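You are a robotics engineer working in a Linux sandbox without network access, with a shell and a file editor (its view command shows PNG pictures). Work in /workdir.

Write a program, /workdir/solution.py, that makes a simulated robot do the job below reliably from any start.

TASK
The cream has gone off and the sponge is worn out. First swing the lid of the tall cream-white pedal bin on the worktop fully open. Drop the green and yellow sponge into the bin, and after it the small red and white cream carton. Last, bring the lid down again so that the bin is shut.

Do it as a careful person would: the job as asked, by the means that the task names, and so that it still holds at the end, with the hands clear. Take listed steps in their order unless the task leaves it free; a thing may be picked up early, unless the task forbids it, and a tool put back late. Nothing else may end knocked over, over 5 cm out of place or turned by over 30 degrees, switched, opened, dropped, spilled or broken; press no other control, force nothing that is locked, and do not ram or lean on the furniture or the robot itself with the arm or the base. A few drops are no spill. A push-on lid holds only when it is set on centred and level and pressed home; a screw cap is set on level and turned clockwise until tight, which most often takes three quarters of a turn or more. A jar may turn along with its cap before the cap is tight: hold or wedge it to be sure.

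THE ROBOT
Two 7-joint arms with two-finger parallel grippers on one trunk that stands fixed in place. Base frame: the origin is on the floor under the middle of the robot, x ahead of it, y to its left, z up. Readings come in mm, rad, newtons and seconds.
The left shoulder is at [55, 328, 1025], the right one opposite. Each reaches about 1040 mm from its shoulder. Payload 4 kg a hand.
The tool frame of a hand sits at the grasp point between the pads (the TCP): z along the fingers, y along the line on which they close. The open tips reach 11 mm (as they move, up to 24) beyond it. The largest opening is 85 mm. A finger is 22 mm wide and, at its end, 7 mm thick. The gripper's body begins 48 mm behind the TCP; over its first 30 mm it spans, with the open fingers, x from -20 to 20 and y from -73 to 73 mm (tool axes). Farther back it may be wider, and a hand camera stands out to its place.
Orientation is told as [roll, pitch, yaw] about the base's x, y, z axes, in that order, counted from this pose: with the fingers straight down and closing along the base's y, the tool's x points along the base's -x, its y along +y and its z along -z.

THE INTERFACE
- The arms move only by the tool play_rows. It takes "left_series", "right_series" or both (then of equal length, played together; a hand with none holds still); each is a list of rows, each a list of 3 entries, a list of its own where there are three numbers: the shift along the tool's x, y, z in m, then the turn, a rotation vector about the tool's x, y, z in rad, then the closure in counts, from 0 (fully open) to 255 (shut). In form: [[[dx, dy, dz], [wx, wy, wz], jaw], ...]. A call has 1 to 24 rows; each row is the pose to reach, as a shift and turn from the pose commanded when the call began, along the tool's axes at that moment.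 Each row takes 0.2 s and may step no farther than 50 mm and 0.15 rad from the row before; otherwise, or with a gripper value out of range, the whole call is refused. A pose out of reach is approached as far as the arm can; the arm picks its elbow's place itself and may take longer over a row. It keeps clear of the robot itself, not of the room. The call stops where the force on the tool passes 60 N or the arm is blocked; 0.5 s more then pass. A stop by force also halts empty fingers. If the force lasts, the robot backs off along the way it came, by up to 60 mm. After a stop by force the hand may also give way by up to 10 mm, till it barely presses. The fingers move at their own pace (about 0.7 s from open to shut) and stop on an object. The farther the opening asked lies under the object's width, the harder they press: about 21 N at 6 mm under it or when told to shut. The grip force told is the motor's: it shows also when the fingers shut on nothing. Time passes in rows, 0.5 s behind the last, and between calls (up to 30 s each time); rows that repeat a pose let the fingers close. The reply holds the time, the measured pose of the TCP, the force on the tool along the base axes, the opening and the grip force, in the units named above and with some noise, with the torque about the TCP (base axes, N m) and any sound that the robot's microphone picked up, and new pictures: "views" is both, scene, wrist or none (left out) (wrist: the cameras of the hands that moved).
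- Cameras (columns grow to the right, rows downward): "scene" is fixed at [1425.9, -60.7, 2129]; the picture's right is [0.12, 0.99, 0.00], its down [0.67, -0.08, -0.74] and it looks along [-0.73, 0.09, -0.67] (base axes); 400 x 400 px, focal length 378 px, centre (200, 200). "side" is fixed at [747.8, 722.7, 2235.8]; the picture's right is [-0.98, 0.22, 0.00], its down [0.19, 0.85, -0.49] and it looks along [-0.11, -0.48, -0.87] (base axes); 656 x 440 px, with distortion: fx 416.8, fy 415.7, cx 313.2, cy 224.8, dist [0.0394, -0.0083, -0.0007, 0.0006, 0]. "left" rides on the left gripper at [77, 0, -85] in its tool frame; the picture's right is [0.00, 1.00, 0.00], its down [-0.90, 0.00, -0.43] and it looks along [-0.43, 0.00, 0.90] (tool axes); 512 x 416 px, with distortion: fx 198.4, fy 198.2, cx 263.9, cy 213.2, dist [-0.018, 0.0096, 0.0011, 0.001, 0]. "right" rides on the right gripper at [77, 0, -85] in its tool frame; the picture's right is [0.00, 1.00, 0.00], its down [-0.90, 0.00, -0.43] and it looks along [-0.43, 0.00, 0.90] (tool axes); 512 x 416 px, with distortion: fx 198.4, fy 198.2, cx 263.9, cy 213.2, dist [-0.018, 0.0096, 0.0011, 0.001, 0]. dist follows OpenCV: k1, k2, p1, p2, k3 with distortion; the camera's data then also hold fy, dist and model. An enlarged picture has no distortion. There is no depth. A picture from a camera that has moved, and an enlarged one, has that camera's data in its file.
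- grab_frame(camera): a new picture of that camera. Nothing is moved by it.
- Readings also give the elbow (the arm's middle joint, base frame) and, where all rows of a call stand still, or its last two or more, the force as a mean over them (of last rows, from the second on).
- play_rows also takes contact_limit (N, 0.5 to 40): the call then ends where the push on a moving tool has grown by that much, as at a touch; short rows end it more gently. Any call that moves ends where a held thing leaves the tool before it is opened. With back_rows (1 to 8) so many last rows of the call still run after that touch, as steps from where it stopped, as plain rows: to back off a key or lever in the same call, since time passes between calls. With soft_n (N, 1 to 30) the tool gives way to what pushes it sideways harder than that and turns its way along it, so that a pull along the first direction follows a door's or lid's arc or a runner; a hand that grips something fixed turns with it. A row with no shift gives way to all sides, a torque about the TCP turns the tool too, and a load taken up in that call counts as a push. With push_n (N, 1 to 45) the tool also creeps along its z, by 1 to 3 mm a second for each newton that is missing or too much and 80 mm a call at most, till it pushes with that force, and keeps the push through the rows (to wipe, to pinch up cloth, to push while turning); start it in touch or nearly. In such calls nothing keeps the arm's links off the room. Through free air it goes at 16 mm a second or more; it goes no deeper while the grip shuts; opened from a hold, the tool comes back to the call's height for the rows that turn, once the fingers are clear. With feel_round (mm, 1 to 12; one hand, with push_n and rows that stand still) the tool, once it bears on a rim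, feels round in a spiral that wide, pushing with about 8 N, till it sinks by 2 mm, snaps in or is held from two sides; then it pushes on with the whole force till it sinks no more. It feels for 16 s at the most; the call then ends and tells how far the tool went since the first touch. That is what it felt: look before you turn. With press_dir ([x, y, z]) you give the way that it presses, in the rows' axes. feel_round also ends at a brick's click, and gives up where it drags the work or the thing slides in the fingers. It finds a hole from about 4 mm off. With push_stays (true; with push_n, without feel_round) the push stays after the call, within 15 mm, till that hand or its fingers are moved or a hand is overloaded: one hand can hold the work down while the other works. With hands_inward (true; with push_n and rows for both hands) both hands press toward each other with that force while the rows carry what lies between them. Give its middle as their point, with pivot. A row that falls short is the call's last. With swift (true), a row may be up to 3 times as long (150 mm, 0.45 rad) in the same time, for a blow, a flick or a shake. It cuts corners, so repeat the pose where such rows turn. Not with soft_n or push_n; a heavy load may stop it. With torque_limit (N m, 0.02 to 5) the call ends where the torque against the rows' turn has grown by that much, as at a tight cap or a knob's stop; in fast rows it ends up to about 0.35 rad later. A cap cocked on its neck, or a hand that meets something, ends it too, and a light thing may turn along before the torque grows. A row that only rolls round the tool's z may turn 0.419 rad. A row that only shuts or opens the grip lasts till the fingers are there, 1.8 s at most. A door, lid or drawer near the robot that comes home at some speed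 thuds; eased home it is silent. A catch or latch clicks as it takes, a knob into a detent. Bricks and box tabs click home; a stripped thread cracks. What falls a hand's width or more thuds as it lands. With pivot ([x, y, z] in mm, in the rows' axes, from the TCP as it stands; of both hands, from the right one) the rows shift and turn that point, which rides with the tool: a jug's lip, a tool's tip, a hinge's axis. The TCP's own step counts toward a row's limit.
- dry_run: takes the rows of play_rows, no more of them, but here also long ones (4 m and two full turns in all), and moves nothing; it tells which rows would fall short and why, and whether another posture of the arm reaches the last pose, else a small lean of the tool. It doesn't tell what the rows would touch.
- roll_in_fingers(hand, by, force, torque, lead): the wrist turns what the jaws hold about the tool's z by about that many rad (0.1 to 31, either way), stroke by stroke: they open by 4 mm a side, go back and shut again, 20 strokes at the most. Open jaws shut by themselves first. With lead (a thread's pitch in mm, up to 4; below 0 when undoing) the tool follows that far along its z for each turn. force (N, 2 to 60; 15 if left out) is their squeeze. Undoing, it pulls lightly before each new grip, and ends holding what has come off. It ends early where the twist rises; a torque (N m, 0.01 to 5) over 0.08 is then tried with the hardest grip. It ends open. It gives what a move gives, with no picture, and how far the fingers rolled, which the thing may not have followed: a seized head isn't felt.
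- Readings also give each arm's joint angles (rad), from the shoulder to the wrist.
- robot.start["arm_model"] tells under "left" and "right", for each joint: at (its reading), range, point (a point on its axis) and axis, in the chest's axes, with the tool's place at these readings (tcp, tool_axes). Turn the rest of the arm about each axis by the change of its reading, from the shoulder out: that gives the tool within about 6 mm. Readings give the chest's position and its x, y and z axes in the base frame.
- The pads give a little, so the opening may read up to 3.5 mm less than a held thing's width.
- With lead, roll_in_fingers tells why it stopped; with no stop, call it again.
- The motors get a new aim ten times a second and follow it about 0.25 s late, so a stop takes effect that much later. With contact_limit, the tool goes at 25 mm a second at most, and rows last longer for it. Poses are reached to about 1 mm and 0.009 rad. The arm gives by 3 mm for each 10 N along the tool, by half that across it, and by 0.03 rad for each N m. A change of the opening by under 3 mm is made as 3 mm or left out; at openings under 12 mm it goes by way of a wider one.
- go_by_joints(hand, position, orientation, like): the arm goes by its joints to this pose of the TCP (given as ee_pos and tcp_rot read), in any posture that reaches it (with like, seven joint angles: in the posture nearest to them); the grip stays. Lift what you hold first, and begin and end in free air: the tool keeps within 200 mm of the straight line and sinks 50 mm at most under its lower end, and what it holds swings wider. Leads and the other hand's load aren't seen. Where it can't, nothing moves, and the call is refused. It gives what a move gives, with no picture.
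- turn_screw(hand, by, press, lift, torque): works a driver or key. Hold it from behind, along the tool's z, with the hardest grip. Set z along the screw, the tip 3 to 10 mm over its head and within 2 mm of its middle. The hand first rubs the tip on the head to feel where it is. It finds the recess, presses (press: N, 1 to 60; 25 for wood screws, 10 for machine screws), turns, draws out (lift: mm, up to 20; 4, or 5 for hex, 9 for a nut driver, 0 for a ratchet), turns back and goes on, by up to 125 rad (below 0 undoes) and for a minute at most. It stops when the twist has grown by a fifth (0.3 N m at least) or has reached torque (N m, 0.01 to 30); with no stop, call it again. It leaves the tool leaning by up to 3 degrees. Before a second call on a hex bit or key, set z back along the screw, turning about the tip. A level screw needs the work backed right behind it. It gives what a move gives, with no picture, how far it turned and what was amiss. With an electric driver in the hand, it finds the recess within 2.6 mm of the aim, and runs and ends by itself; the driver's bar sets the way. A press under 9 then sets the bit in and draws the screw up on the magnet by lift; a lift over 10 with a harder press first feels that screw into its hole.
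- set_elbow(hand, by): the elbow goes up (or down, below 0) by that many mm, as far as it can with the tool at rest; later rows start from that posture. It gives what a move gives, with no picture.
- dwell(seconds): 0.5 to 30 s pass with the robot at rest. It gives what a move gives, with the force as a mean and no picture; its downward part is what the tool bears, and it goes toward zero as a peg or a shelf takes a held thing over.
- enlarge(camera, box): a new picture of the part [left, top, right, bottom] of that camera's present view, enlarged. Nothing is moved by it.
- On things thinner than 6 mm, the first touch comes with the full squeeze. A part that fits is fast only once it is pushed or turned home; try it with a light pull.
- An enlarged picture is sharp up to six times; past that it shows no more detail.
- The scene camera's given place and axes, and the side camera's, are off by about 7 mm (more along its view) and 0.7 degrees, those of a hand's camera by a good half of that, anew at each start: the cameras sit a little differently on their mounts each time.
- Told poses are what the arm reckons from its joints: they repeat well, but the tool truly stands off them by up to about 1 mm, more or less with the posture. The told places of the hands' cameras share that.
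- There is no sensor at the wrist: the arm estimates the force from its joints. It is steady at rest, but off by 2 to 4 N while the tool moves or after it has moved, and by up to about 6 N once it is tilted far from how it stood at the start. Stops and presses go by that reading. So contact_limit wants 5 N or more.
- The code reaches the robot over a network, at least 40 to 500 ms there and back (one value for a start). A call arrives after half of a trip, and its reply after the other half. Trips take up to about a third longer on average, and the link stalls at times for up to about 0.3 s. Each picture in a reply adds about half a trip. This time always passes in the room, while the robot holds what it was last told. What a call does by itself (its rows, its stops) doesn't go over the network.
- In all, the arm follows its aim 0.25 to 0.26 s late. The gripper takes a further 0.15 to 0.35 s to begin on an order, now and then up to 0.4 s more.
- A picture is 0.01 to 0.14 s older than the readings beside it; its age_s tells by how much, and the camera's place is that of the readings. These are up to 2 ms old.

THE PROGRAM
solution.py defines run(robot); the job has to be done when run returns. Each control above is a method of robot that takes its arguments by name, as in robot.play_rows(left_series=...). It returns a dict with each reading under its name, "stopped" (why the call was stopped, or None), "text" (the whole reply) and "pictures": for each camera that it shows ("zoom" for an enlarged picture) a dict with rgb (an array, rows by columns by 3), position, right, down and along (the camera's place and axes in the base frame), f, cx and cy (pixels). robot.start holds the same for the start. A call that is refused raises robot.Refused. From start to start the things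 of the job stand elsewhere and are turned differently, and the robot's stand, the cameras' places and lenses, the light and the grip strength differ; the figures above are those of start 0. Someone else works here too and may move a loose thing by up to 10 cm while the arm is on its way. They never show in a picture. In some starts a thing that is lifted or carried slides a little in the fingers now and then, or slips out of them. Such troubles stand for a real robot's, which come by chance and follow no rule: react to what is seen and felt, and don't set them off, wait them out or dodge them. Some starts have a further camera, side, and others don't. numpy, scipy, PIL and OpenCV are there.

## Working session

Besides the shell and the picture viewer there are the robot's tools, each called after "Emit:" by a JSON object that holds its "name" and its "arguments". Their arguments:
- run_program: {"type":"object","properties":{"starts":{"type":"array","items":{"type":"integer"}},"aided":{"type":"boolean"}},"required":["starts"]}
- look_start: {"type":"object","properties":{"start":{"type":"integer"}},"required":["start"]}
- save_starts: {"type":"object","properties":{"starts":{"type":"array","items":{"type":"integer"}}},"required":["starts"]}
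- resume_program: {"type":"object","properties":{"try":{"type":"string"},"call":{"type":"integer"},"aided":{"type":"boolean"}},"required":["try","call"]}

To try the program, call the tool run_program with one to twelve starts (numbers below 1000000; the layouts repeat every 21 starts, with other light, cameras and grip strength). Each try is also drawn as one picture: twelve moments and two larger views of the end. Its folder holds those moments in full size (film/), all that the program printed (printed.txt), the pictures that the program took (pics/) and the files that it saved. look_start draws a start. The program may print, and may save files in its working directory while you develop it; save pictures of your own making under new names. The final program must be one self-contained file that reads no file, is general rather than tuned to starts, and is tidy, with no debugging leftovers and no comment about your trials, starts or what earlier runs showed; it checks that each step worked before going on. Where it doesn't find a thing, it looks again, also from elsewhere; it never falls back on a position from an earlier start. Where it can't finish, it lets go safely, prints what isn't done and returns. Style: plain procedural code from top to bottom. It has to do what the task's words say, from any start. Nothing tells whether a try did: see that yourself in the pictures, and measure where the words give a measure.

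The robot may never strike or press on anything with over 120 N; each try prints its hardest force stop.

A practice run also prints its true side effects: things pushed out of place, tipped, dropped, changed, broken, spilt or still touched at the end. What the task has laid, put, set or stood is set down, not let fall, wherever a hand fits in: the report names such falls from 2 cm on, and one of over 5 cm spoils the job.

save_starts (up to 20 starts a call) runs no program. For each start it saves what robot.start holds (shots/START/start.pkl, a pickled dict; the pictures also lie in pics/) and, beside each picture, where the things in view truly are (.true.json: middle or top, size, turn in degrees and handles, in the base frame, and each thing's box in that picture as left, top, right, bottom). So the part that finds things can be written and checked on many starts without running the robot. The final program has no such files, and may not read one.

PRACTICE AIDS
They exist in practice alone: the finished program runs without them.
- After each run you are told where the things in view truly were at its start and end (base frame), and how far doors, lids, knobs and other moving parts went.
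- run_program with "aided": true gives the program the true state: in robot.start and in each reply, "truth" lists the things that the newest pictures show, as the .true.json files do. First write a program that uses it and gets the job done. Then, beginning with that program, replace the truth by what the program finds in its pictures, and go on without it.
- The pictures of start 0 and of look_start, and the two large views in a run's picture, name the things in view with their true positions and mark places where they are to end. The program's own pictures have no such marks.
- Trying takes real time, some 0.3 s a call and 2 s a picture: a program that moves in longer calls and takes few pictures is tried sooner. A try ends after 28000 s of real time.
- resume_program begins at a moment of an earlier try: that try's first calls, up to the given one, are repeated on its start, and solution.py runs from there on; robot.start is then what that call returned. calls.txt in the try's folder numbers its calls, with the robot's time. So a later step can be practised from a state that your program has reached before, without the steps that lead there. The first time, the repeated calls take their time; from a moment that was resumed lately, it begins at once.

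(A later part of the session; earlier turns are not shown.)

```bash
cd /workdir/dev; wc -l *.py; cat p0_head.py p1_kin.py
```

```text
   15 aid.py
   64 base.py
   21 e1.py
   22 kin.py
  109 m_aided.py
   27 off.py
   97 p0_head.py
  241 p1_kin.py
  109 p2_move.py
  198 p3_plan.py
   17 t1.py
   13 t2.py
   20 t3.py
   18 t4.py
  971 total
"""Open the pedal bin by its tab, drop in the sponge and then the cream carton, and shut it.

Lengths are in mm and angles in rad, in the base frame unless said otherwise. A pose is a
position and a matrix whose columns are the tool's axes.
"""
import itertools

import cv2
import numpy as np
from scipy.ndimage import map_coordinates
from scipy.optimize import least_squares
from scipy.sparse.csgraph import dijkstra
from scipy.spatial.transform import Rotation

HANDS = ("left", "right")
UP = np.array([0.0, 0.0, 1.0])
TOOL_DOWN = np.diag([-1.0, 1.0, -1.0])

WORKTOP = 900.0
OVER_CLUTTER = WORKTOP + 125  # only the bin stands much higher than this
ROOMY = 55.0  # clearance wanted for moves by the joints

BIN_RADIUS = 124.0
BIN_RIM = WORKTOP + 345
HINGE_Z = BIN_RIM + 4
LID_OPEN = np.radians(94)
TAB_REACH = 147.0  # from the middle of the lid
TAB_HALF_WIDTH = 37.0

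FULL_OPENING = 85.0
TIP_REACH = 23.0  # of nearly shut fingers, beyond the TCP
CAMERA_PLACE = np.array([77.0, 0.0, -85.0])  # in the tool frame

ARM = {}  # kinematic model of each arm
NOW = {}  # latest readings
JAW = {}  # closure last ordered for each hand
WORLD = {}  # what is known of the bin and the things
RNG = np.random.default_rng(0)


# ---------------------------------------------------------------- geometry

def unit(v):
    v = np.asarray(v, float)
    return v / np.linalg.norm(v, axis=-1, keepdims=True)


def heading(angle):
    return np.stack([np.cos(angle), np.sin(angle), np.zeros_like(angle)], -1)


def azimuth(v):
    return np.arctan2(v[..., 1], v[..., 0])


def wrap(angle, period=2 * np.pi):
    return (angle + period / 2) % period - period / 2


def turn(vector):
    return Rotation.from_rotvec(vector).as_matrix()


def turn_vector(matrix):
    return Rotation.from_matrix(matrix).as_rotvec()


def tool_axes(z, x):
    """Tool axes with the fingers along z and the camera on the side of x."""
    z = unit(z)
    x = unit(x - z * np.dot(x, z))
    return np.column_stack([x, np.cross(z, x), z])


def steps_through(poses, step, step_turn):
    """Poses at even steps along the straight moves from the first pose through the others."""
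    out = []
    for (p0, r0), (p1, r1) in zip(poses, poses[1:]):
        w = turn_vector(r0.T @ r1)
        n = int(max(np.linalg.norm(p1 - p0) / step, np.linalg.norm(w) / step_turn)) + 1
        share = np.arange(1, n + 1)[:, None] / n
        out += zip(p0 + share * (p1 - p0), r0 @ turn(share * w))
    return out


def lid_frame(place, angle):
    """Middle of the lid and its axes (to the tab, along the hinge, out of the dome).

    The bin's place is (x, y, heading of its front). The angle may be an array.
    """
    front = heading(place[2])
    cos, sin = np.cos(angle)[..., None], np.sin(angle)[..., None]
    radial, normal = front * cos + UP * sin, UP * cos - front * sin
    hinge = np.array([place[0], place[1], HINGE_Z]) - 125 * front
    return hinge + 125 * radial, np.stack([radial, np.cross(normal, radial), normal], -1)


# ---------------------------------------------------------------- the arms

def load_arms(start):
    chest, axes = np.array(start["chest position"]), np.array(start["chest axes"]).T
    for hand, model in start["arm_model"].items():
        joint_axes = unit(np.array(model["axis"]) @ axes.T)
        points = np.array(model["point"] + [model["tcp"]]) @ axes.T + chest
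        cross = np.array([np.cross(np.eye(3), a) for a in joint_axes])
        ARM[hand] = {
            "at": np.array(model["at"]), "range": np.array(model["range"]).T, "axes": joint_axes,
            "foot": points[0], "shoulder": points[1], "links": np.diff(points, axis=0),
            "cross": cross, "cross2": cross @ cross,
            "tool": Rotation.from_matrix(axes @ np.array(model["tool_axes"]).T).as_matrix()}


def forward(hand, q):
    """For rows of joint angles: TCP, tool axes, a point on each joint and each joint's axis."""
    arm = ARM[hand]
    change = (np.atleast_2d(q) - arm["at"])[..., None, None]
    turns = np.eye(3) + np.sin(change) * arm["cross"] + (1 - np.cos(change)) * arm["cross2"]
    r = np.tile(np.eye(3), (len(turns), 1, 1))
    p = np.tile(arm["foot"], (len(turns), 1))
    points, axes = [], []
    for j in range(7):
        points.append(p)
        axes.append(r @ arm["axes"][j])
        r = r @ turns[:, j]
        p = p + r @ arm["links"][j]
    return p, r @ arm["tool"], np.stack(points, 1), np.stack(axes, 1)


def solve(hand, q, p, r, rounds, spare=0.0):
    """Least joint motion from each row of q toward its pose, and whether it gets there."""
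    low, high = ARM[hand]["range"]
    for k in range(rounds + 1):
        at_p, at_r, points, axes = forward(hand, q)
        error = np.hstack([(p - at_p) / 400, turn_vector(r @ at_r.transpose(0, 2, 1))])
        if k == rounds:
            return q, np.linalg.norm(error, axis=1) < 0.004
        jacobian = np.concatenate([np.cross(axes, at_p[:, None] - points) / 400, axes], 2)
        square = jacobian.transpose(0, 2, 1) @ jacobian + 5e-4 * np.eye(6)
        change = (jacobian @ np.linalg.solve(square, error[..., None]))[..., 0]
        change /= np.maximum(1, np.abs(change).max(1, keepdims=True) / 0.5)
        q = np.clip(q + change, low + spare, high - spare)


def postures(hand, poses, tries):
    """Various postures that reach the poses, each with the number of its pose."""
    p, r = (np.array(part) for part in zip(*poses))
    wrist = p - 310 * r[:, :, 2]
    near = np.flatnonzero(np.linalg.norm(wrist - ARM[hand]["shoulder"], axis=1) < 730)
    if not len(near):
        return np.zeros((0, 7)), near
    which = np.repeat(near, tries)
    seeds = joints(hand) + RNG.normal(0, 1, (len(which), 7)) * [0.9, 0.7, 1.2, 0.4, 1.5, 1.0, 1.8]
    seeds[::tries] = joints(hand)
    q, reached = solve(hand, np.clip(seeds, *ARM[hand]["range"]), p[which], r[which], 30, 0.15)
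    return q[reached], which[reached]


def follow(hand, q, paths):
    """Joints along each path of poses as the arm itself would take them, and their strain."""
    low, high = ARM[hand]["range"]
    trail, fine = [q], np.ones(len(q), bool)
    for p, r in zip(paths[0].swapaxes(0, 1), paths[1].swapaxes(0, 1)):
        q, reached = solve(hand, q, p, r, 3)
        trail.append(q)
        fine &= reached
    trail = np.stack(trail, 1)
    spare = np.minimum(trail - low, high - trail).min(axis=(1, 2))
    jump = np.abs(np.diff(trail, axis=1)).max(axis=(1, 2))
    strain = 6 * np.maximum(0, 0.45 - spare) + 6 * np.maximum(0, jump - 0.2)
    return trail, np.where(fine & (spare > 0.08) & (jump < 0.5), strain, np.inf)


def stack_paths(paths):
    """Paths of poses as two arrays, the short ones padded with their last pose."""
    n = max(map(len, paths))
    padded = [path + path[-1:] * (n - len(path)) for path in paths]
    return tuple(np.array([[pose[k] for pose in path] for path in padded]) for k in (0, 1))


# ---------------------------------------------------------------- clearance

def arm_balls(hand, q, opening=None):
    """Balls that cover the arm: 0-4 upper arm, 5-8 forearm, 9-10 wrist, the last 4 fingers."""
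    p, r, points, _ = forward(hand, q)
    shoulder, elbow, wrist = points[:, 1], points[:, 3], points[:, 5]
    arm = [shoulder + (elbow - shoulder) * k / 4 for k in range(5)]
    arm += [elbow + (wrist - elbow) * k / 4 for k in range(1, 5)]
    y = (opening or NOW[hand + "_gripper_width"]) / 2
    on_tool = np.array([
        [0, 0, -240, 52], [0, 0, -175, 50], [0, 0, -120, 44], [0, 0, -75, 28],
        [82, -32, -97, 26], [82, 32, -97, 26], [0, -30 - y / 2, -62, 24], [0, 30 + y / 2, -62, 24],
        [0, -y - 12, -28, 16], [0, y + 12, -28, 16], [0, -y - 3, 0, 12], [0, y + 3, 0, 12]])
    centres = np.concatenate([np.stack(arm, 1), p[:, None] + on_tool[:, :3] @ r.swapaxes(1, 2)], 1)
    return centres, np.concatenate([[68, 58, 55, 58, 68, 56, 50, 52, 60], on_tool[:, 3]])


def box_gap(offsets, half):
    out = np.abs(offsets) - half
    return np.linalg.norm(np.maximum(out, 0), axis=-1) + np.minimum(out.max(-1), 0)


def drum_gap(offsets, radius, bottom, top):
    flat = np.stack([np.hypot(offsets[..., 0], offsets[..., 1]),
                     offsets[..., 2] - (top + bottom) / 2], -1)
    return box_gap(flat, [radius, (top - bottom) / 2])


def bin_gap(points, angle):
    """Distance of rows of points from the bin, with its lid at one angle or one for each row."""
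    place = WORLD["bin"]
    body = (points - [place[0], place[1], 0]) @ lid_frame(place, 0.0)[1]
    middle, axes = lid_frame(place, np.broadcast_to(angle, len(points)))
    lid = (points - middle[:, None]) @ axes
    return np.minimum.reduce([
        drum_gap(body, BIN_RADIUS + 2, WORKTOP, BIN_RIM),
        box_gap(body - [145, 0, WORKTOP + 25], [28, 42, 25]),
        drum_gap(lid, BIN_RADIUS, -4, 14), drum_gap(lid, 100, 0, 32),
        box_gap(lid - [130, 0, 2], [TAB_REACH - 130, 40, 3])])


def clearance(hand, q, angle=None, opening=None, low=False, at_tab=False, load=None):
    """Least gap between the arm and anything else, for each row of joint angles.

    low: the hand may come down to the worktop. at_tab: its fingers may touch the lid.
    load: balls (tool frame) that cover what the hand holds.
    """
    centres, radii = arm_balls(hand, q, opening)
    floor = centres[..., 2] - radii - OVER_CLUTTER
    if low:
        floor[:, 11:] += OVER_CLUTTER - WORKTOP - 10
    gaps = [floor[:, 4:-4 if low else None] + 15]
    if WORLD["bin"] is None:
        gaps.append(centres[:, 9:, 2] - radii[9:] - BIN_RIM - 30)
    else:
        to_bin = bin_gap(centres, WORLD["lid"] if angle is None else angle) - radii
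        gaps.append(to_bin[:, :-4] + 10 if at_tab else to_bin)
    gaps.append(drum_gap(centres - [-50, 0, 0], 35, 700, 1500) - radii)
    gaps.append(box_gap(centres - [-45, 0, 1550], [100, 110, 70]) - radii)
    gaps.append(drum_gap(centres[:, 4:] - ARM[hand]["shoulder"], 55, -300, 50) - radii[4:])
    own = np.linalg.norm(centres[:, 10:, None] - centres[:, None, 1:4], axis=-1)
    gaps.append((own - radii[1:4]).min(-1) - radii[10:])
    other, other_radii = arm_balls(other_hand(hand), joints(other_hand(hand)))
    for centre, radius in zip(other[0], other_radii):
        gaps.append(np.linalg.norm(centres - centre, axis=-1) - radii - radius - 15)
    if load is not None:
        p, r, _, _ = forward(hand, q)
        held = p[:, None] + load[:, :3] @ r.swapaxes(1, 2)
        gaps.append(bin_gap(held, WORLD["lid"]) - load[:, 3])
        if not low:
            gaps.append(held[..., 2] - load[:, 3] - OVER_CLUTTER + 15)
    return np.min([gap.min(1) for gap in gaps], axis=0)


def crowding(hand, trails, need, angles=None, **how):
    """Cost of passing close to things along each trail of joints; endless under `need`."""
    n, m = trails.shape[:2]
    if not n:
        return np.zeros(0)
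    angle = None if angles is None else np.tile(angles, n)
    gap = clearance(hand, trails.reshape(-1, 7), angle, **how).reshape(n, m).min(1)
    return np.where(gap >= need, np.maximum(0, need + 35 - gap) / 25, np.inf)


def elbow_rise(hand, q):
    """Height of the elbow over the line from shoulder to wrist. Joint moves keep it positive."""
    points = forward(hand, q)[2]
    upper, line = points[:, 3] - points[:, 1], unit(points[:, 5] - points[:, 1])
    return upper[:, 2] - line[:, 2] * (upper * line).sum(1)


def effort(hand, q):
    """Cost of going to each posture by the joints."""
    rise = elbow_rise(hand, q)
    cost = 0.25 * np.linalg.norm(q - joints(hand), axis=1) + np.maximum(0, 50 - rise) / 60
    return np.where(rise > 5, cost, np.inf)


def way_out(hand, q, **how):
    """Posture after the best short straight move from a cramped posture toward free air."""
    gap = clearance(hand, q, **how)[0]
    if gap >= ROOMY:
        return q
    p, r = pose_of(hand, q)
    ways = [-r[:, 2]] + [unit(d) for d in itertools.product((-1, 0, 1), repeat=3) if any(d)]
    shifts = np.array([way * far for far in (30, 60, 100, 150, 210) for way in ways])
    paths = stack_paths([[(p + shift * k / 7, r) for k in range(1, 8)] for shift in shifts])
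    trails, cost = follow(hand, np.tile(q, (len(shifts), 1)), paths)
    gaps = clearance(hand, trails.reshape(-1, 7), **how).reshape(len(shifts), -1)
    cost += np.linalg.norm(shifts, axis=1) / 100 + np.maximum(0, ROOMY + 5 - gaps[:, -1]) / 8
    cost[(gaps.min(1) < min(gap - 2, 25)) | (gaps[:, -1] < gap + 5)] = np.inf
    return trails[cost.argmin(), -1] if cost.min() < np.inf else q


def joint_route(hand, goal, **how):
    """Corners of a free way in joint space to a posture, or None."""
    ends = np.array([joints(hand), goal])
    end_gaps = clearance(hand, ends, **how)
    end_rises = elbow_rise(hand, ends)

    def is_free(q):
        away = np.abs(q[:, None] - ends).max(-1)
        need = np.minimum(ROOMY - 10, (end_gaps - 3 + 50 * away).min(1))
        rise = np.minimum(0, (end_rises - 15 + 40 * away).min(1))
        return (clearance(hand, q, **how) >= need) & (elbow_rise(hand, q) >= rise)

    low, high = ARM[hand]["range"]
    samples = ends[0] + (goal - ends[0]) * RNG.random((1200, 1))
    samples += RNG.normal(0, 1, samples.shape) * RNG.uniform(0.1, 0.9, (1200, 1))
    samples = np.clip(samples, low + 0.2, high - 0.2)
    nodes = np.vstack([ends, samples[is_free(samples)][:220]])
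    weighted = nodes * [1.5, 1.5, 1.0, 1.2, 0.7, 0.7, 0.4]
    length = np.linalg.norm(weighted[:, None] - weighted, axis=-1) + 0.15
    free = set()
    for _ in range(800):
        distance, before = dijkstra(length, indices=1, return_predecessors=True)
        if not np.isfinite(distance[0]):
            break
        route = [0]
        while route[-1] != 1:
            route.append(before[route[-1]])
        for a, b in zip(route, route[1:]):
            if (a, b) not in free:
                if not is_free(np.linspace(nodes[a], nodes[b], int(length[a, b] / 0.04))).all():
                    length[a, b] = length[b, a] = np.inf
                    break
                free.add((a, b))
        else:
            return nodes[route]
    return None


def foresee(hand, poses, need, angles=None, **how):
    """Posture in which the arm would end if it went through these poses now, or None."""
    trail, cost = follow(hand, joints(hand)[None], stack_paths([poses]))
    cost += crowding(hand, trail[:, 1:], need, angles, **how)
    return trail[0, -1] if cost[0] < np.inf else None
```

```bash
cd /workdir/dev; cat p2_move.py p3_plan.py aid.py m_aided.py off.py t2.py
```

```text
# ---------------------------------------------------------------- moving

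def note(reply):
    NOW.update(reply)
    return reply


def other_hand(hand):
    return HANDS[hand == "left"]


def joints(hand):
    return np.array(NOW[hand + "_joint angles"])


def tool_pose(hand):
    r = Rotation.from_euler("xyz", NOW[hand + "_tcp_rot"]).as_matrix() @ TOOL_DOWN
    return np.array(NOW[hand + "_ee_pos"]), r


def set_opening(robot, hand, opening):
    """Open or shut the fingers and return the opening they reach."""
    JAW[hand] = int(round(255 * (1 - opening / FULL_OPENING)))
    note(robot.play_rows(**{hand + "_series": [[[0, 0, 0], [0, 0, 0], JAW[hand]]]}))
    return NOW[hand + "_gripper_width"]


def glide(robot, hand, poses, step=35, step_turn=0.1, **limits):
    """Move the tool on straight lines through the poses; true if it arrives."""
    way = steps_through([tool_pose(hand)] + poses, step, step_turn)
    for first in range(0, len(way), 24):
        p, r = tool_pose(hand)
        part = way[first:first + 24]
        rows = [[(r.T @ (to_p - p) / 1000).tolist(), turn_vector(r.T @ to_r).tolist(), JAW[hand]]
                for to_p, to_r in part]
        reply = note(robot.play_rows(**{hand + "_series": rows}, **limits))
        if reply["stopped"] or np.linalg.norm(tool_pose(hand)[0] - part[-1][0]) > 10:
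            return False
    return True


def pose_of(hand, q):
    p, r, _, _ = forward(hand, q)
    return p[0], r[0]


def glide_to_posture(robot, hand, goal, within, need, **how):
    """Move the tool straight to a posture's pose if that is free and ends near the posture."""
    pose = pose_of(hand, goal)
    end = foresee(hand, steps_through([tool_pose(hand), pose], 25, 0.08), need, **how)
    return end is not None and np.abs(end - goal).max() < within and glide(robot, hand, [pose])


def go_by_joints(robot, hand, q, **how):
    """One short leg in joint space; true if the arm ends in about that posture."""
    p, r = pose_of(hand, q)
    orientation = Rotation.from_matrix(r @ TOOL_DOWN).as_euler("xyz")
    try:
        reply = note(robot.go_by_joints(hand=hand, position=p.tolist(),
                                        orientation=orientation.tolist(), like=q.tolist()))
    except robot.Refused:
        return glide_to_posture(robot, hand, q, 0.6, 25, **how)
    return not reply["stopped"] and np.abs(joints(hand) - q).max() < 0.35


def travel(robot, hand, goal, **how):
    """Take the arm through free air to a posture; true if it arrives.

    Cramped places are left and entered on straight lines, the rest is done by the joints.
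    """
    need = min(30, clearance(hand, np.array([joints(hand), goal]), **how).min() - 4)
    if glide_to_posture(robot, hand, goal, 0.3, need, **how):
        return True
    porch = way_out(hand, goal, **how)
    for _ in range(3):
        out = way_out(hand, joints(hand), **how)
        if np.any(out != joints(hand)):
            glide(robot, hand, [pose_of(hand, out)])
        route = joint_route(hand, porch, **how)
        if route is None:
            return False
        legs = [q for a, b in zip(route, route[1:])
                for q in np.linspace(a, b, int(np.abs(b - a).max() / 1.1) + 2)[1:]]
        if all(go_by_joints(robot, hand, q, **how) for q in legs):
            return porch is goal or glide(robot, hand, [pose_of(hand, goal)])
    return False


def raise_hands(robot):
    """Draw both hands back toward the shoulders and up above the bin's height."""
    for hand in HANDS:
        p, r = tool_pose(hand)
        back = unit((ARM[hand]["shoulder"] - p) * [1, 1, 0])
        drawn = p + 45 * back
        raised = np.array([drawn[0], drawn[1], max(p[2], BIN_RIM + 105)])
        tilted = turn(0.6 * np.cross(back, -UP)) @ r
        glide(robot, hand, [(drawn, r), (raised, tilted)], step_turn=0.08)


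def rest(robot, hand):
    """Fold an arm up and outward, clear of the lid's swing and of the other arm's work."""
    options = np.array([[outward, -0.5, 0, 1.6, 0, 1.2, 0] for outward in (-0.7, -1.3, -1.9, 0)])
    room = np.min([clearance(hand, options, a) for a in np.linspace(0, LID_OPEN, 4)], axis=0)
    for q in options[np.argsort(-np.minimum(room, 130), kind="stable")[:2]]:
        if np.abs(joints(hand) - q).max() < 0.35 or travel(robot, hand, q):
            return True
    return False


# ---------------------------------------------------------------- plans

def fork_depth(tilt):
    """How much of the tab lies between the fingers."""
    return 22 + 18 * np.sin(tilt)


def fork_opening(style):
    return max(26, fork_depth(style["tilt"]) * np.sin(style["tilt"]) + 19)


def fork_pose(style, angle, back=0.0):
    """Pose with the tab loose between the fingers, for the lid at this angle.

    The hand comes from one side of the tab. As the lid rises its swing toward the front goes
    from one value to another, and it tilts toward the lid's underside to stay within reach.
    """
    share = angle / LID_OPEN
    swing = style["swing"][0] + share * (style["swing"][1] - style["swing"][0])
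    tilt, side = style["tilt"] * share ** 2, style["side"]
    inward = np.array([-np.sin(swing), side * np.cos(swing), 0])
    outward = np.array([np.cos(swing), side * np.sin(swing), 0])
    z = inward * np.cos(tilt) + UP * np.sin(tilt)
    depth = fork_depth(tilt)
    tip = np.array([BIN_RADIUS + 6, side * (depth - TAB_HALF_WIDTH), 2]) + 11 * outward
    p = tip - inward * depth / 2 + z * (depth / 2 * np.cos(tilt) - TIP_REACH - back)
    middle, axes = lid_frame(WORLD["bin"], angle)
    return middle + axes @ p, axes @ tool_axes(z, outward)


def fork_path(style, opening):
    """Lid angles and poses for going in at the tab, swinging the lid and drawing out."""
    stages = [(0.0, 70), (0.0, 35)] + [(a, 0) for a in np.linspace(0, LID_OPEN, 15)]
    stages += [(LID_OPEN, 35), (LID_OPEN, 70)]
    if not opening:
        stages.reverse()
    return np.array([a for a, _ in stages]), [fork_pose(style, *stage) for stage in stages]


def plan_swing(hands, opening):
    """Ways to swing the lid as (hand, style, first posture), the best first."""
    ends = [(0, 0), (20, 0), (40, 0), (-12, 0), (0, 15), (20, 15), (0, 30), (-12, 30), (0, 42),
            (-12, 42), (-12, 52)]
    styles = [{"side": side, "swing": np.radians([first, last]), "tilt": np.radians(tilt)}
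              for side in (1, -1) for first in (0, 25, 50, 75) for last, tilt in ends]
    angles = fork_path(styles[0], False)[0]
    paths = stack_paths([fork_path(style, False)[1] for style in styles])
    price = np.array([2.5 * s["tilt"] + 0.5 * abs(s["swing"][0] - s["swing"][1]) for s in styles])
    plans = []
    for hand in hands:
        q, which = postures(hand, list(zip(paths[0][:, 2], paths[1][:, 2])), 24)
        if not len(q):
            continue
        q = follow(hand, q, [part[which][:, 1::-1] for part in paths])[0][:, -1]
        trails, cost = follow(hand, q, [part[which] for part in paths])
        trails, first = trails[:, 1:], trails[:, -1 if opening else 1]
        cost += price[which] + effort(hand, first)
        best = np.argsort(cost)[:150]
        cost = cost[best] + crowding(hand, trails[best], 12, angles, opening=45, at_tab=True)
        plans += [(c, hand, styles[which[k]], first[k]) for c, k in zip(cost, best) if c < np.inf]
    return [plan[1:] for plan in sorted(plans, key=lambda plan: plan[0])]


def grasp_poses(thing):
    """Poses that grip a thing, each with its price and the distance to come in from."""
    centre, axes, size = thing["centre"], thing["axes"], thing["size"]
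    top = 2 * centre[2] - WORKTOP
    tall = top > WORKTOP + 80
    height = max(top - 26, WORKTOP + 27)
    out = []
    for k, sign in itertools.product(range(3), (1, -1)):
        if abs(axes[2, k]) > 0.5 or size[k] > 70:
            continue
        y = sign * axes[:, k]
        upright = tool_axes(-UP, np.cross(y, -UP))
        for lean, slant in itertools.product((0, 15, -15, 30, -30, 45, -45), (0, 10, -10, 20, -20)):
            if tall and abs(slant) > 10:
                continue
            r = upright @ turn(np.radians([0, lean, 0])) @ turn(np.radians([slant, 0, 0]))
            rise = 0 if tall else 35 * np.sin(np.radians(abs(slant))) + abs(lean) / 15
            p = np.array([centre[0], centre[1], height + rise])
            if not tall:
                p -= r[:, 2] * [8, 8, 0]
            back = max(OVER_CLUTTER + 75 - p[2], 115 * -r[2, 2]) / -r[2, 2]
            out.append((p, r, abs(lean) / (60 if tall else 30) + abs(slant) / 8, back))
    return out


def load_balls(thing, p, r):
    """Balls in the tool frame that cover a thing gripped at this pose."""
    size = np.sort(thing["size"])
    along = thing["axes"][:, np.argmax(thing["size"])] * (size[2] - size[0]) / 2
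    centres = (thing["centre"] + np.outer([-1, 0, 1], along) - p) @ r
    return np.column_stack([centres, np.full(3, np.hypot(size[0], size[1]) / 2 + 4)])


def ways_round_lid(start, hand):
    """Short lines over the worktop from a point to the bin's axis that pass the open lid."""
    goal = np.array([*WORLD["bin"][:2], 0])
    front, sideways, _ = lid_frame(WORLD["bin"], 0.0)[1].T
    sideways = sideways * np.sign(sideways @ (ARM[hand]["shoulder"] - goal))
    lines = []
    for room in (60, 85, 115):
        behind, beside, before = (goal + along * front + (BIN_RADIUS + room) * sideways
                                  for along in (-175 - room / 2, -140, -120 + room / 2))
        for vias in ([], [before], [beside], [behind, before]):
            line = np.array([start * [1, 1, 0]] + vias + [goal])
            probe = np.vstack([np.linspace(a, b, 12) for a, b in zip(line, line[1:])])
            gaps = bin_gap(probe[None] + (HINGE_Z + 125) * UP, LID_OPEN)[0]
            if gaps.min() > min(0.8 * room, gaps[0] - 5):
                if vias or not lines:
                    lines.append(line)
                break
    return lines


def plan_carry(hand, q, load):
    """Cost and corner poses of the best way from a posture to over the open bin, or None."""
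    p, r = pose_of(hand, q)
    reach_down = np.max(load[:, 3] - load[:, :3] @ r[2])
    clear = p + UP * max(0, OVER_CLUTTER + 20 + reach_down - p[2])
    toward = azimuth(WORLD["bin"] - ARM[hand]["shoulder"])
    corners, prices = [], []
    for (rank, line), dip, swing, roll in itertools.product(
            enumerate(ways_round_lid(p + r @ load[1, :3], hand)),
            np.radians([60, 45, 30, 15]), np.radians([0, 30, -30]), np.radians(range(0, 360, 30))):
        z = heading(toward + swing) * np.cos(dip) - UP * np.sin(dip)
        end = tool_axes(z, UP) @ turn([0, 0, roll])
        twist = np.linalg.norm(turn_vector(r.T @ end))
        if abs(end[2, 1]) > 0.45 or twist > 2.1:
            continue
        level = BIN_RIM + 25 + max(np.max(load[:, 3] - load[:, :3] @ end[2]), 45)
        way = [(point - end @ load[1, :3] * [1, 1, 0] + level * UP, end) for point in line]
        price = 0.3 * rank + 0.6 * twist + abs(end[2, 1])
        corners.append([(p, r)] + way)
        prices.append(price)
        if len(way) > 2:
            corners.append([(p, r), (clear, r)] + way[1:])
            prices.append(price + 0.3)
    if not corners:
        return None
    paths = stack_paths([steps_through(way, 45, 0.13) for way in corners])
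    trails, cost = follow(hand, np.tile(q, (len(corners), 1)), paths)
    cost += prices
    best = np.flatnonzero(cost < np.inf)
    cost = cost[best] + crowding(hand, trails[best], 8, opening=60, low=True, load=load)
    return (cost.min(), corners[best[cost.argmin()]][1:]) if np.any(cost < np.inf) else None


def plan_grasp(thing, hands):
    """The best way to take a thing from which it can be carried to the bin, or None."""
    grasps = grasp_poses(thing)
    paths = stack_paths([[(p - r[:, 2] * back * k / 4, r) for k in range(1, 5)]
                         for p, r, _, back in grasps])
    options = []
    for hand in hands:
        q, which = postures(hand, [grasp[:2] for grasp in grasps], 14)
        if not len(q):
            continue
        trails, cost = follow(hand, q, [part[which] for part in paths])
        cost += np.array([grasp[2] for grasp in grasps])[which] + effort(hand, trails[:, -1])
        best = np.argsort(cost)[:200]
        cost = cost[best] + crowding(hand, trails[best], 8, opening=FULL_OPENING, low=True)
        options += [(c, hand, which[k], trails[k]) for c, k in zip(cost, best) if c < np.inf]
    plans, tried = [], []
    for cost, hand, k, trail in sorted(options, key=lambda option: option[0]):
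        if len(tried) >= (6 if plans else 30):
            break
        if any(hand == h and np.abs(trail[0] - q).max() < 0.5 for h, q in tried):
            continue
        tried.append((hand, trail[0]))
        p, r, _, back = grasps[k]
        lifted = solve(hand, trail[:1], p + 50 * UP, r, 6)[0][0]
        carry = plan_carry(hand, lifted, load_balls(thing, p, r))
        if carry:
            plans.append((cost + carry[0], {"hand": hand, "p": p, "r": r, "back": back,
                                            "posture": trail[-1], "carry": carry[1]}))
    return min(plans, key=lambda plan: plan[0])[1] if plans else None


def plan_view(hands, target, bearing, height, distance):
    """Hands and postures whose camera sees the target from about this bearing, the best first."""
    poses, prices = [], []
    for off, rise, far, roll in itertools.product((0, 20, -20, 45, -45), (0, 15, -15),
                                                  (1, 0.8, 1.3), (0, 45, -45)):
        up = height + np.radians(rise)
        sight = -heading(bearing + np.radians(off)) * np.cos(up) - UP * np.sin(up)
        r = tool_axes(sight, UP) @ turn([0, 0, np.radians(roll)]) @ turn([0, 0.12, 0])
        poses.append((target - sight * distance * far - r @ CAMERA_PLACE, r))
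        prices.append(abs(off) / 25 + abs(rise) / 20 + 3 * abs(far - 1) + abs(roll) / 60)
    options = []
    for hand in hands:
        q, which = postures(hand, poses, 6)
        cost = np.array(prices)[which] + effort(hand, q) + crowding(hand, q[:, None], ROOMY)
        options += [(cost[k], hand, q[k]) for k in np.argsort(cost)[:3] if cost[k] < np.inf]
    return [option[1:] for option in sorted(options, key=lambda option: option[0])]


def true_things(T):
    l=T['pedal bin lid']; b=T['pedal bin']
    ax=np.array(l['axis']); u=np.cross(UP,ax)
    if l['now']<1:
        u=np.array(l['handles'][0])-l['pivot']
    else:
        u=np.array(b['centre'])-l['pivot']
    out={'bin':np.array([*b['centre'][:2],azimuth(u)]),'lid':np.radians(l['now'])}
    if 'sponge' in T:
        s=T['sponge']; cs=np.array(s['corners']); e=[cs[1]-cs[0],cs[2]-cs[1]]; e=max(e,key=lambda v:np.hypot(v[0],v[1]))
        out['sponge']={'centre':np.array(s['centre']),'axes':turn(UP*azimuth(e)),'size':np.array([90,60,32.])}
    if 'single cream carton' in T:
        c=T['single cream carton']
        out['carton']={'centre':np.array(c['centre'])-[0,0,2],'axes':turn(UP*np.radians(c['yaw'])),'size':np.array([57,57,128.])}
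    return out
import json
np.set_printoptions(precision=2,suppress=True,linewidth=200)
TRUE={}
SHOT=[]
def snap(robot,cam,tag,zoom=None):
    r=note(robot.grab_frame(camera=cam))
    for t in r.get('truth',[]): TRUE[t['name']]=t
    SHOT.append(dict(tag=tag,cam=cam,T=dict(TRUE),q={h:joints(h).tolist() for h in HANDS},w={h:NOW[h+'_gripper_width'] for h in HANDS}))
    c=r['pictures'][cam]
    if zoom is not None:
        d=zoom[0]-c['position']; z=d@c['along']; u=c['cx']+c['f']*(d@c['right'])/z; v=c['cy']+c['f']*(d@c['down'])/z; k=zoom[1]*c['f']/z
        H,W=c['rgb'].shape[:2]
        try:
            robot.enlarge(camera=cam,box=[int(max(0,u-k)),int(max(0,v-k)),int(min(W,u+k)),int(min(H,v+k))])
            SHOT.append(dict(SHOT[-1],tag=tag+'_zoom'))
        except robot.Refused as e: print(e)
    json.dump(SHOT,open('shots.json','w'))
    return true_things(TRUE)
def say(tag,h):
    extra=[l for l in NOW['text'].split('\n') if not l.startswith(('left_','right_','chest','t:','left joints allow','right joints allow'))]
    print(tag,NOW['t'],tool_pose(h)[0],joints(h),'F',NOW[h+'_contact_force'],'w',NOW[h+'_gripper_width'],NOW[h+'_gripper_force'],NOW['stopped'],extra)
def park(robot,hand):
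    if not rest(robot,hand): say('REST failed',hand)
def swing(robot,opening,hands):
    for hand,style,q in plan_swing(hands,opening)[:5]:
        print(hand,style,q)
        set_opening(robot,hand,fork_opening(style)); say('open %.0f'%fork_opening(style),hand)
        if not travel(robot,hand,q): say('travel failed',hand); continue
        say('pre',hand)
        WORLD['bin']=snap(robot,hand,'prefork%d'%opening)['bin']
        ang,poses=fork_path(style,opening)
        print(glide(robot,hand,poses[:3],step=15,contact_limit=12)); say('in',hand)
        print(glide(robot,hand,poses[3:-3],step=14)); say('arc',hand)
        print(glide(robot,hand,poses[-3:-2],step=2.5)); say('end',hand)
        print(glide(robot,hand,poses[-2:],step=15)); say('out',hand)
        W=snap(robot,hand,'postfork%d'%opening); WORLD['lid']=LID_OPEN*opening
        print('lid',np.degrees(W['lid']),W['bin'])
        set_opening(robot,hand,85)
        return hand
def bin_it(robot,name,last):
    for k in range(4):
        thing=true_things(TRUE)[name]
        g=plan_grasp(thing,[last])
        if g is None or (thing['centre'][1]>0)!=(last=='left'):
            park(robot,last); g=plan_grasp(thing,HANDS)
        hand=last=g['hand']
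        if not travel(robot,hand,g['posture']): say('travel failed',hand); continue
        say('hover',hand)
        new=snap(robot,hand,name+'_hover',(thing['centre'],90))[name]
        if np.linalg.norm(new['centre']-thing['centre'])>5: print('MOVED',thing['centre'],new['centre']); continue
        p,r=g['p'],g['r']
        print(glide(robot,hand,[(p-r[:,2]*70,r)]))
        new=snap(robot,hand,name+'_near')[name]
        if np.linalg.norm(new['centre']-thing['centre'])>5:
            print('MOVED late',thing['centre'],new['centre']); glide(robot,hand,[(p-r[:,2]*g['back'],r)]); continue
        print(glide(robot,hand,[(p,r)],contact_limit=12)); say('down',hand)
        snap(robot,hand,name+'_at')
        set_opening(robot,hand,38 if name=='sponge' else 0); say('grip',hand)
        print(glide(robot,hand,[(p+50*UP,r)],step=15)); say('lift',hand)
        c=plan_carry(hand,joints(hand),load_balls(thing,p,r))
        ok=glide(robot,hand,c[1] if c else g['carry']); say('carried %s'%ok,hand)
        snap(robot,hand,name+'_over')
        if not ok:
            snap(robot,'scene','slip'); set_opening(robot,hand,85); continue
        set_opening(robot,hand,85); say('drop',hand)
        note(robot.dwell(seconds=1.0)); say('dwell',hand)
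        snap(robot,hand,name+'_dropped')
        return hand
    return last
def spy(robot):
    real=robot.go_by_joints
    def go(**kw):
        h=kw['hand']; q0=joints(h); t0=NOW['t']
        try: r=real(**kw)
        except robot.Refused as e:
            print('GBJ refused',h,q0,'->',np.array(kw['like']),e); raise
        q=np.array(r[h+'_joint angles']); d=np.abs(q-kw['like']).max()
        if d>0.2 or r['stopped']: print('GBJ',h,q0,'want',np.array(kw['like']),'got',q,'elbow want',forward(h,np.array(kw['like']))[2][0,3].round(),'got',r[h+'_elbow'],'clear %.0f'%clearance(h,np.array(kw['like']))[0],'dt %.1f'%(r['t']-t0),r['stopped'])
        return r
    robot.go_by_joints=go
def run(robot):
    spy(robot)
    note(robot.start); load_arms(robot.start); JAW.update(left=0,right=0)
    for t in robot.start['truth']: TRUE[t['name']]=t
    WORLD.update(bin=None,lid=0.0)
    top=np.array([*true_things(TRUE)['bin'][:2],1200])
    raise_hands(robot); say('raised','left'); say('raised','right')
    snap(robot,'scene','scene',(top,220))
    for hand,sg in (('left',-1),('right',1)):
        for h,q in plan_view([hand],top,azimuth(-top)+sg*0.8,0.6,480):
            if travel(robot,h,q): break
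            say('view failed',h)
        say('view',hand)
        W=snap(robot,hand,'survey',(top+40*UP,190))
    WORLD['bin']=W['bin']
    plans=plan_swing(HANDS,True)
    park(robot,other_hand(plans[0][0]))
    opener=last=swing(robot,True,[plans[0][0]])
    snap(robot,'scene','opened',(top+120*UP,260))
    for name in ('sponge','carton'):
        last=bin_it(robot,name,last)
    for h,q in plan_view([last],top+80*UP,WORLD['bin'][2]+0.6*wrap(azimuth(-top)-WORLD['bin'][2]),0.55,480):
        if travel(robot,h,q): break
    WORLD['bin']=snap(robot,last,'survey_open',(top+140*UP,220))['bin']
    plans=plan_swing([opener],False)
    if last!=opener: park(robot,last)
    last=swing(robot,False,[opener])
    park(robot,last)
    snap(robot,'scene','end',(top,220))
import json,pickle,glob,os
import numpy as np, cv2
def loadpic(f):
    c=json.load(open(f[:-4]+'.json'))
    c={k:(np.array(v) if isinstance(v,list) else v) for k,v in c.items()}
    c['rgb']=cv2.imread(f)[:,:,::-1].copy(); return c
def truth(s):
    T={}
    for f in glob.glob(f'/workdir/shots/{s}/pics/*.true.json'):
        for t in json.load(open(f))['things']: T[t['name']]=t
    return T
def start(s): return pickle.load(open(f'/workdir/shots/{s}/start.pkl','rb'))
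def true_bin(s):
    T=truth(s%21); l=T['pedal bin lid']; C=np.array(T['pedal bin']['centre']); C[2]=0
    u=np.array(l['handles'][0])-l['pivot']; u[2]=0; u/=np.linalg.norm(u)
    return C,u,np.cross(u,[0,0,1.])
def rect(c,C,u,a,z,ur,ar,s=4):
    U,A=np.meshgrid(np.arange(ur[0],ur[1],1/s),np.arange(ar[0],ar[1],1/s),indexing='ij')
    P=C+U[...,None]*u+A[...,None]*a+[0,0,z]
    d=P-c['position']; zz=d@c['along']
    x=c['cx']+c['f']*(d@c['right'])/zz; y=c['cy']+c.get('fy',c['f'])*(d@c['down'])/zz
    im=cv2.remap(c['rgb'][:,:,::-1].copy(),x.astype('f4'),y.astype('f4'),cv2.INTER_LINEAR)
    for k in range(ur[0],ur[1],10):
        yy=int((k-ur[0])*s); cv2.line(im,(0,yy),(im.shape[1],yy),(0,255,0),1); cv2.putText(im,str(k),(0,yy-2),0,.4,(0,0,255))
    for k in range(ar[0],ar[1],10):
        xx=int((k-ar[0])*s); cv2.line(im,(xx,0),(xx,im.shape[0]),(0,255,0),1); cv2.putText(im,str(k),(xx+2,12),0,.4,(0,0,255))
    return im
import time,sys
for f in ('p0_head','p1_kin','p2_move','p3_plan','aid'): exec(open(f+'.py').read())
import off
np.set_printoptions(precision=2,suppress=True,linewidth=200)
for s in range(21):
    st=off.start(s); load_arms(st); note(st)
    W=true_things(off.truth(s)); WORLD.update(bin=W['bin'],lid=0.0,doubt=0)
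    t=time.time(); P=plan_swing(HANDS,True); t1=time.time()-t
    print(s,W['bin'],'%.1fs'%t1,len(P),(P[0][0],P[0][1]['side'],np.degrees(P[0][1]['swing']),round(np.degrees(P[0][1]['tilt'])),P[0][2]) if P else None)
    WORLD['lid']=LID_OPEN
    for n in('sponge','carton'):
        t=time.time(); g=plan_grasp(W[n],HANDS); t1=time.time()-t
        print('     ',n,W[n]['centre'],'%.1fs'%t1,g and (g['hand'],g['r'][:,2],g['r'][:,0],g['posture'],len(g['carry']),g['carry'][-1][0][2].round(),g['carry'][-1][1][:,2]))
```

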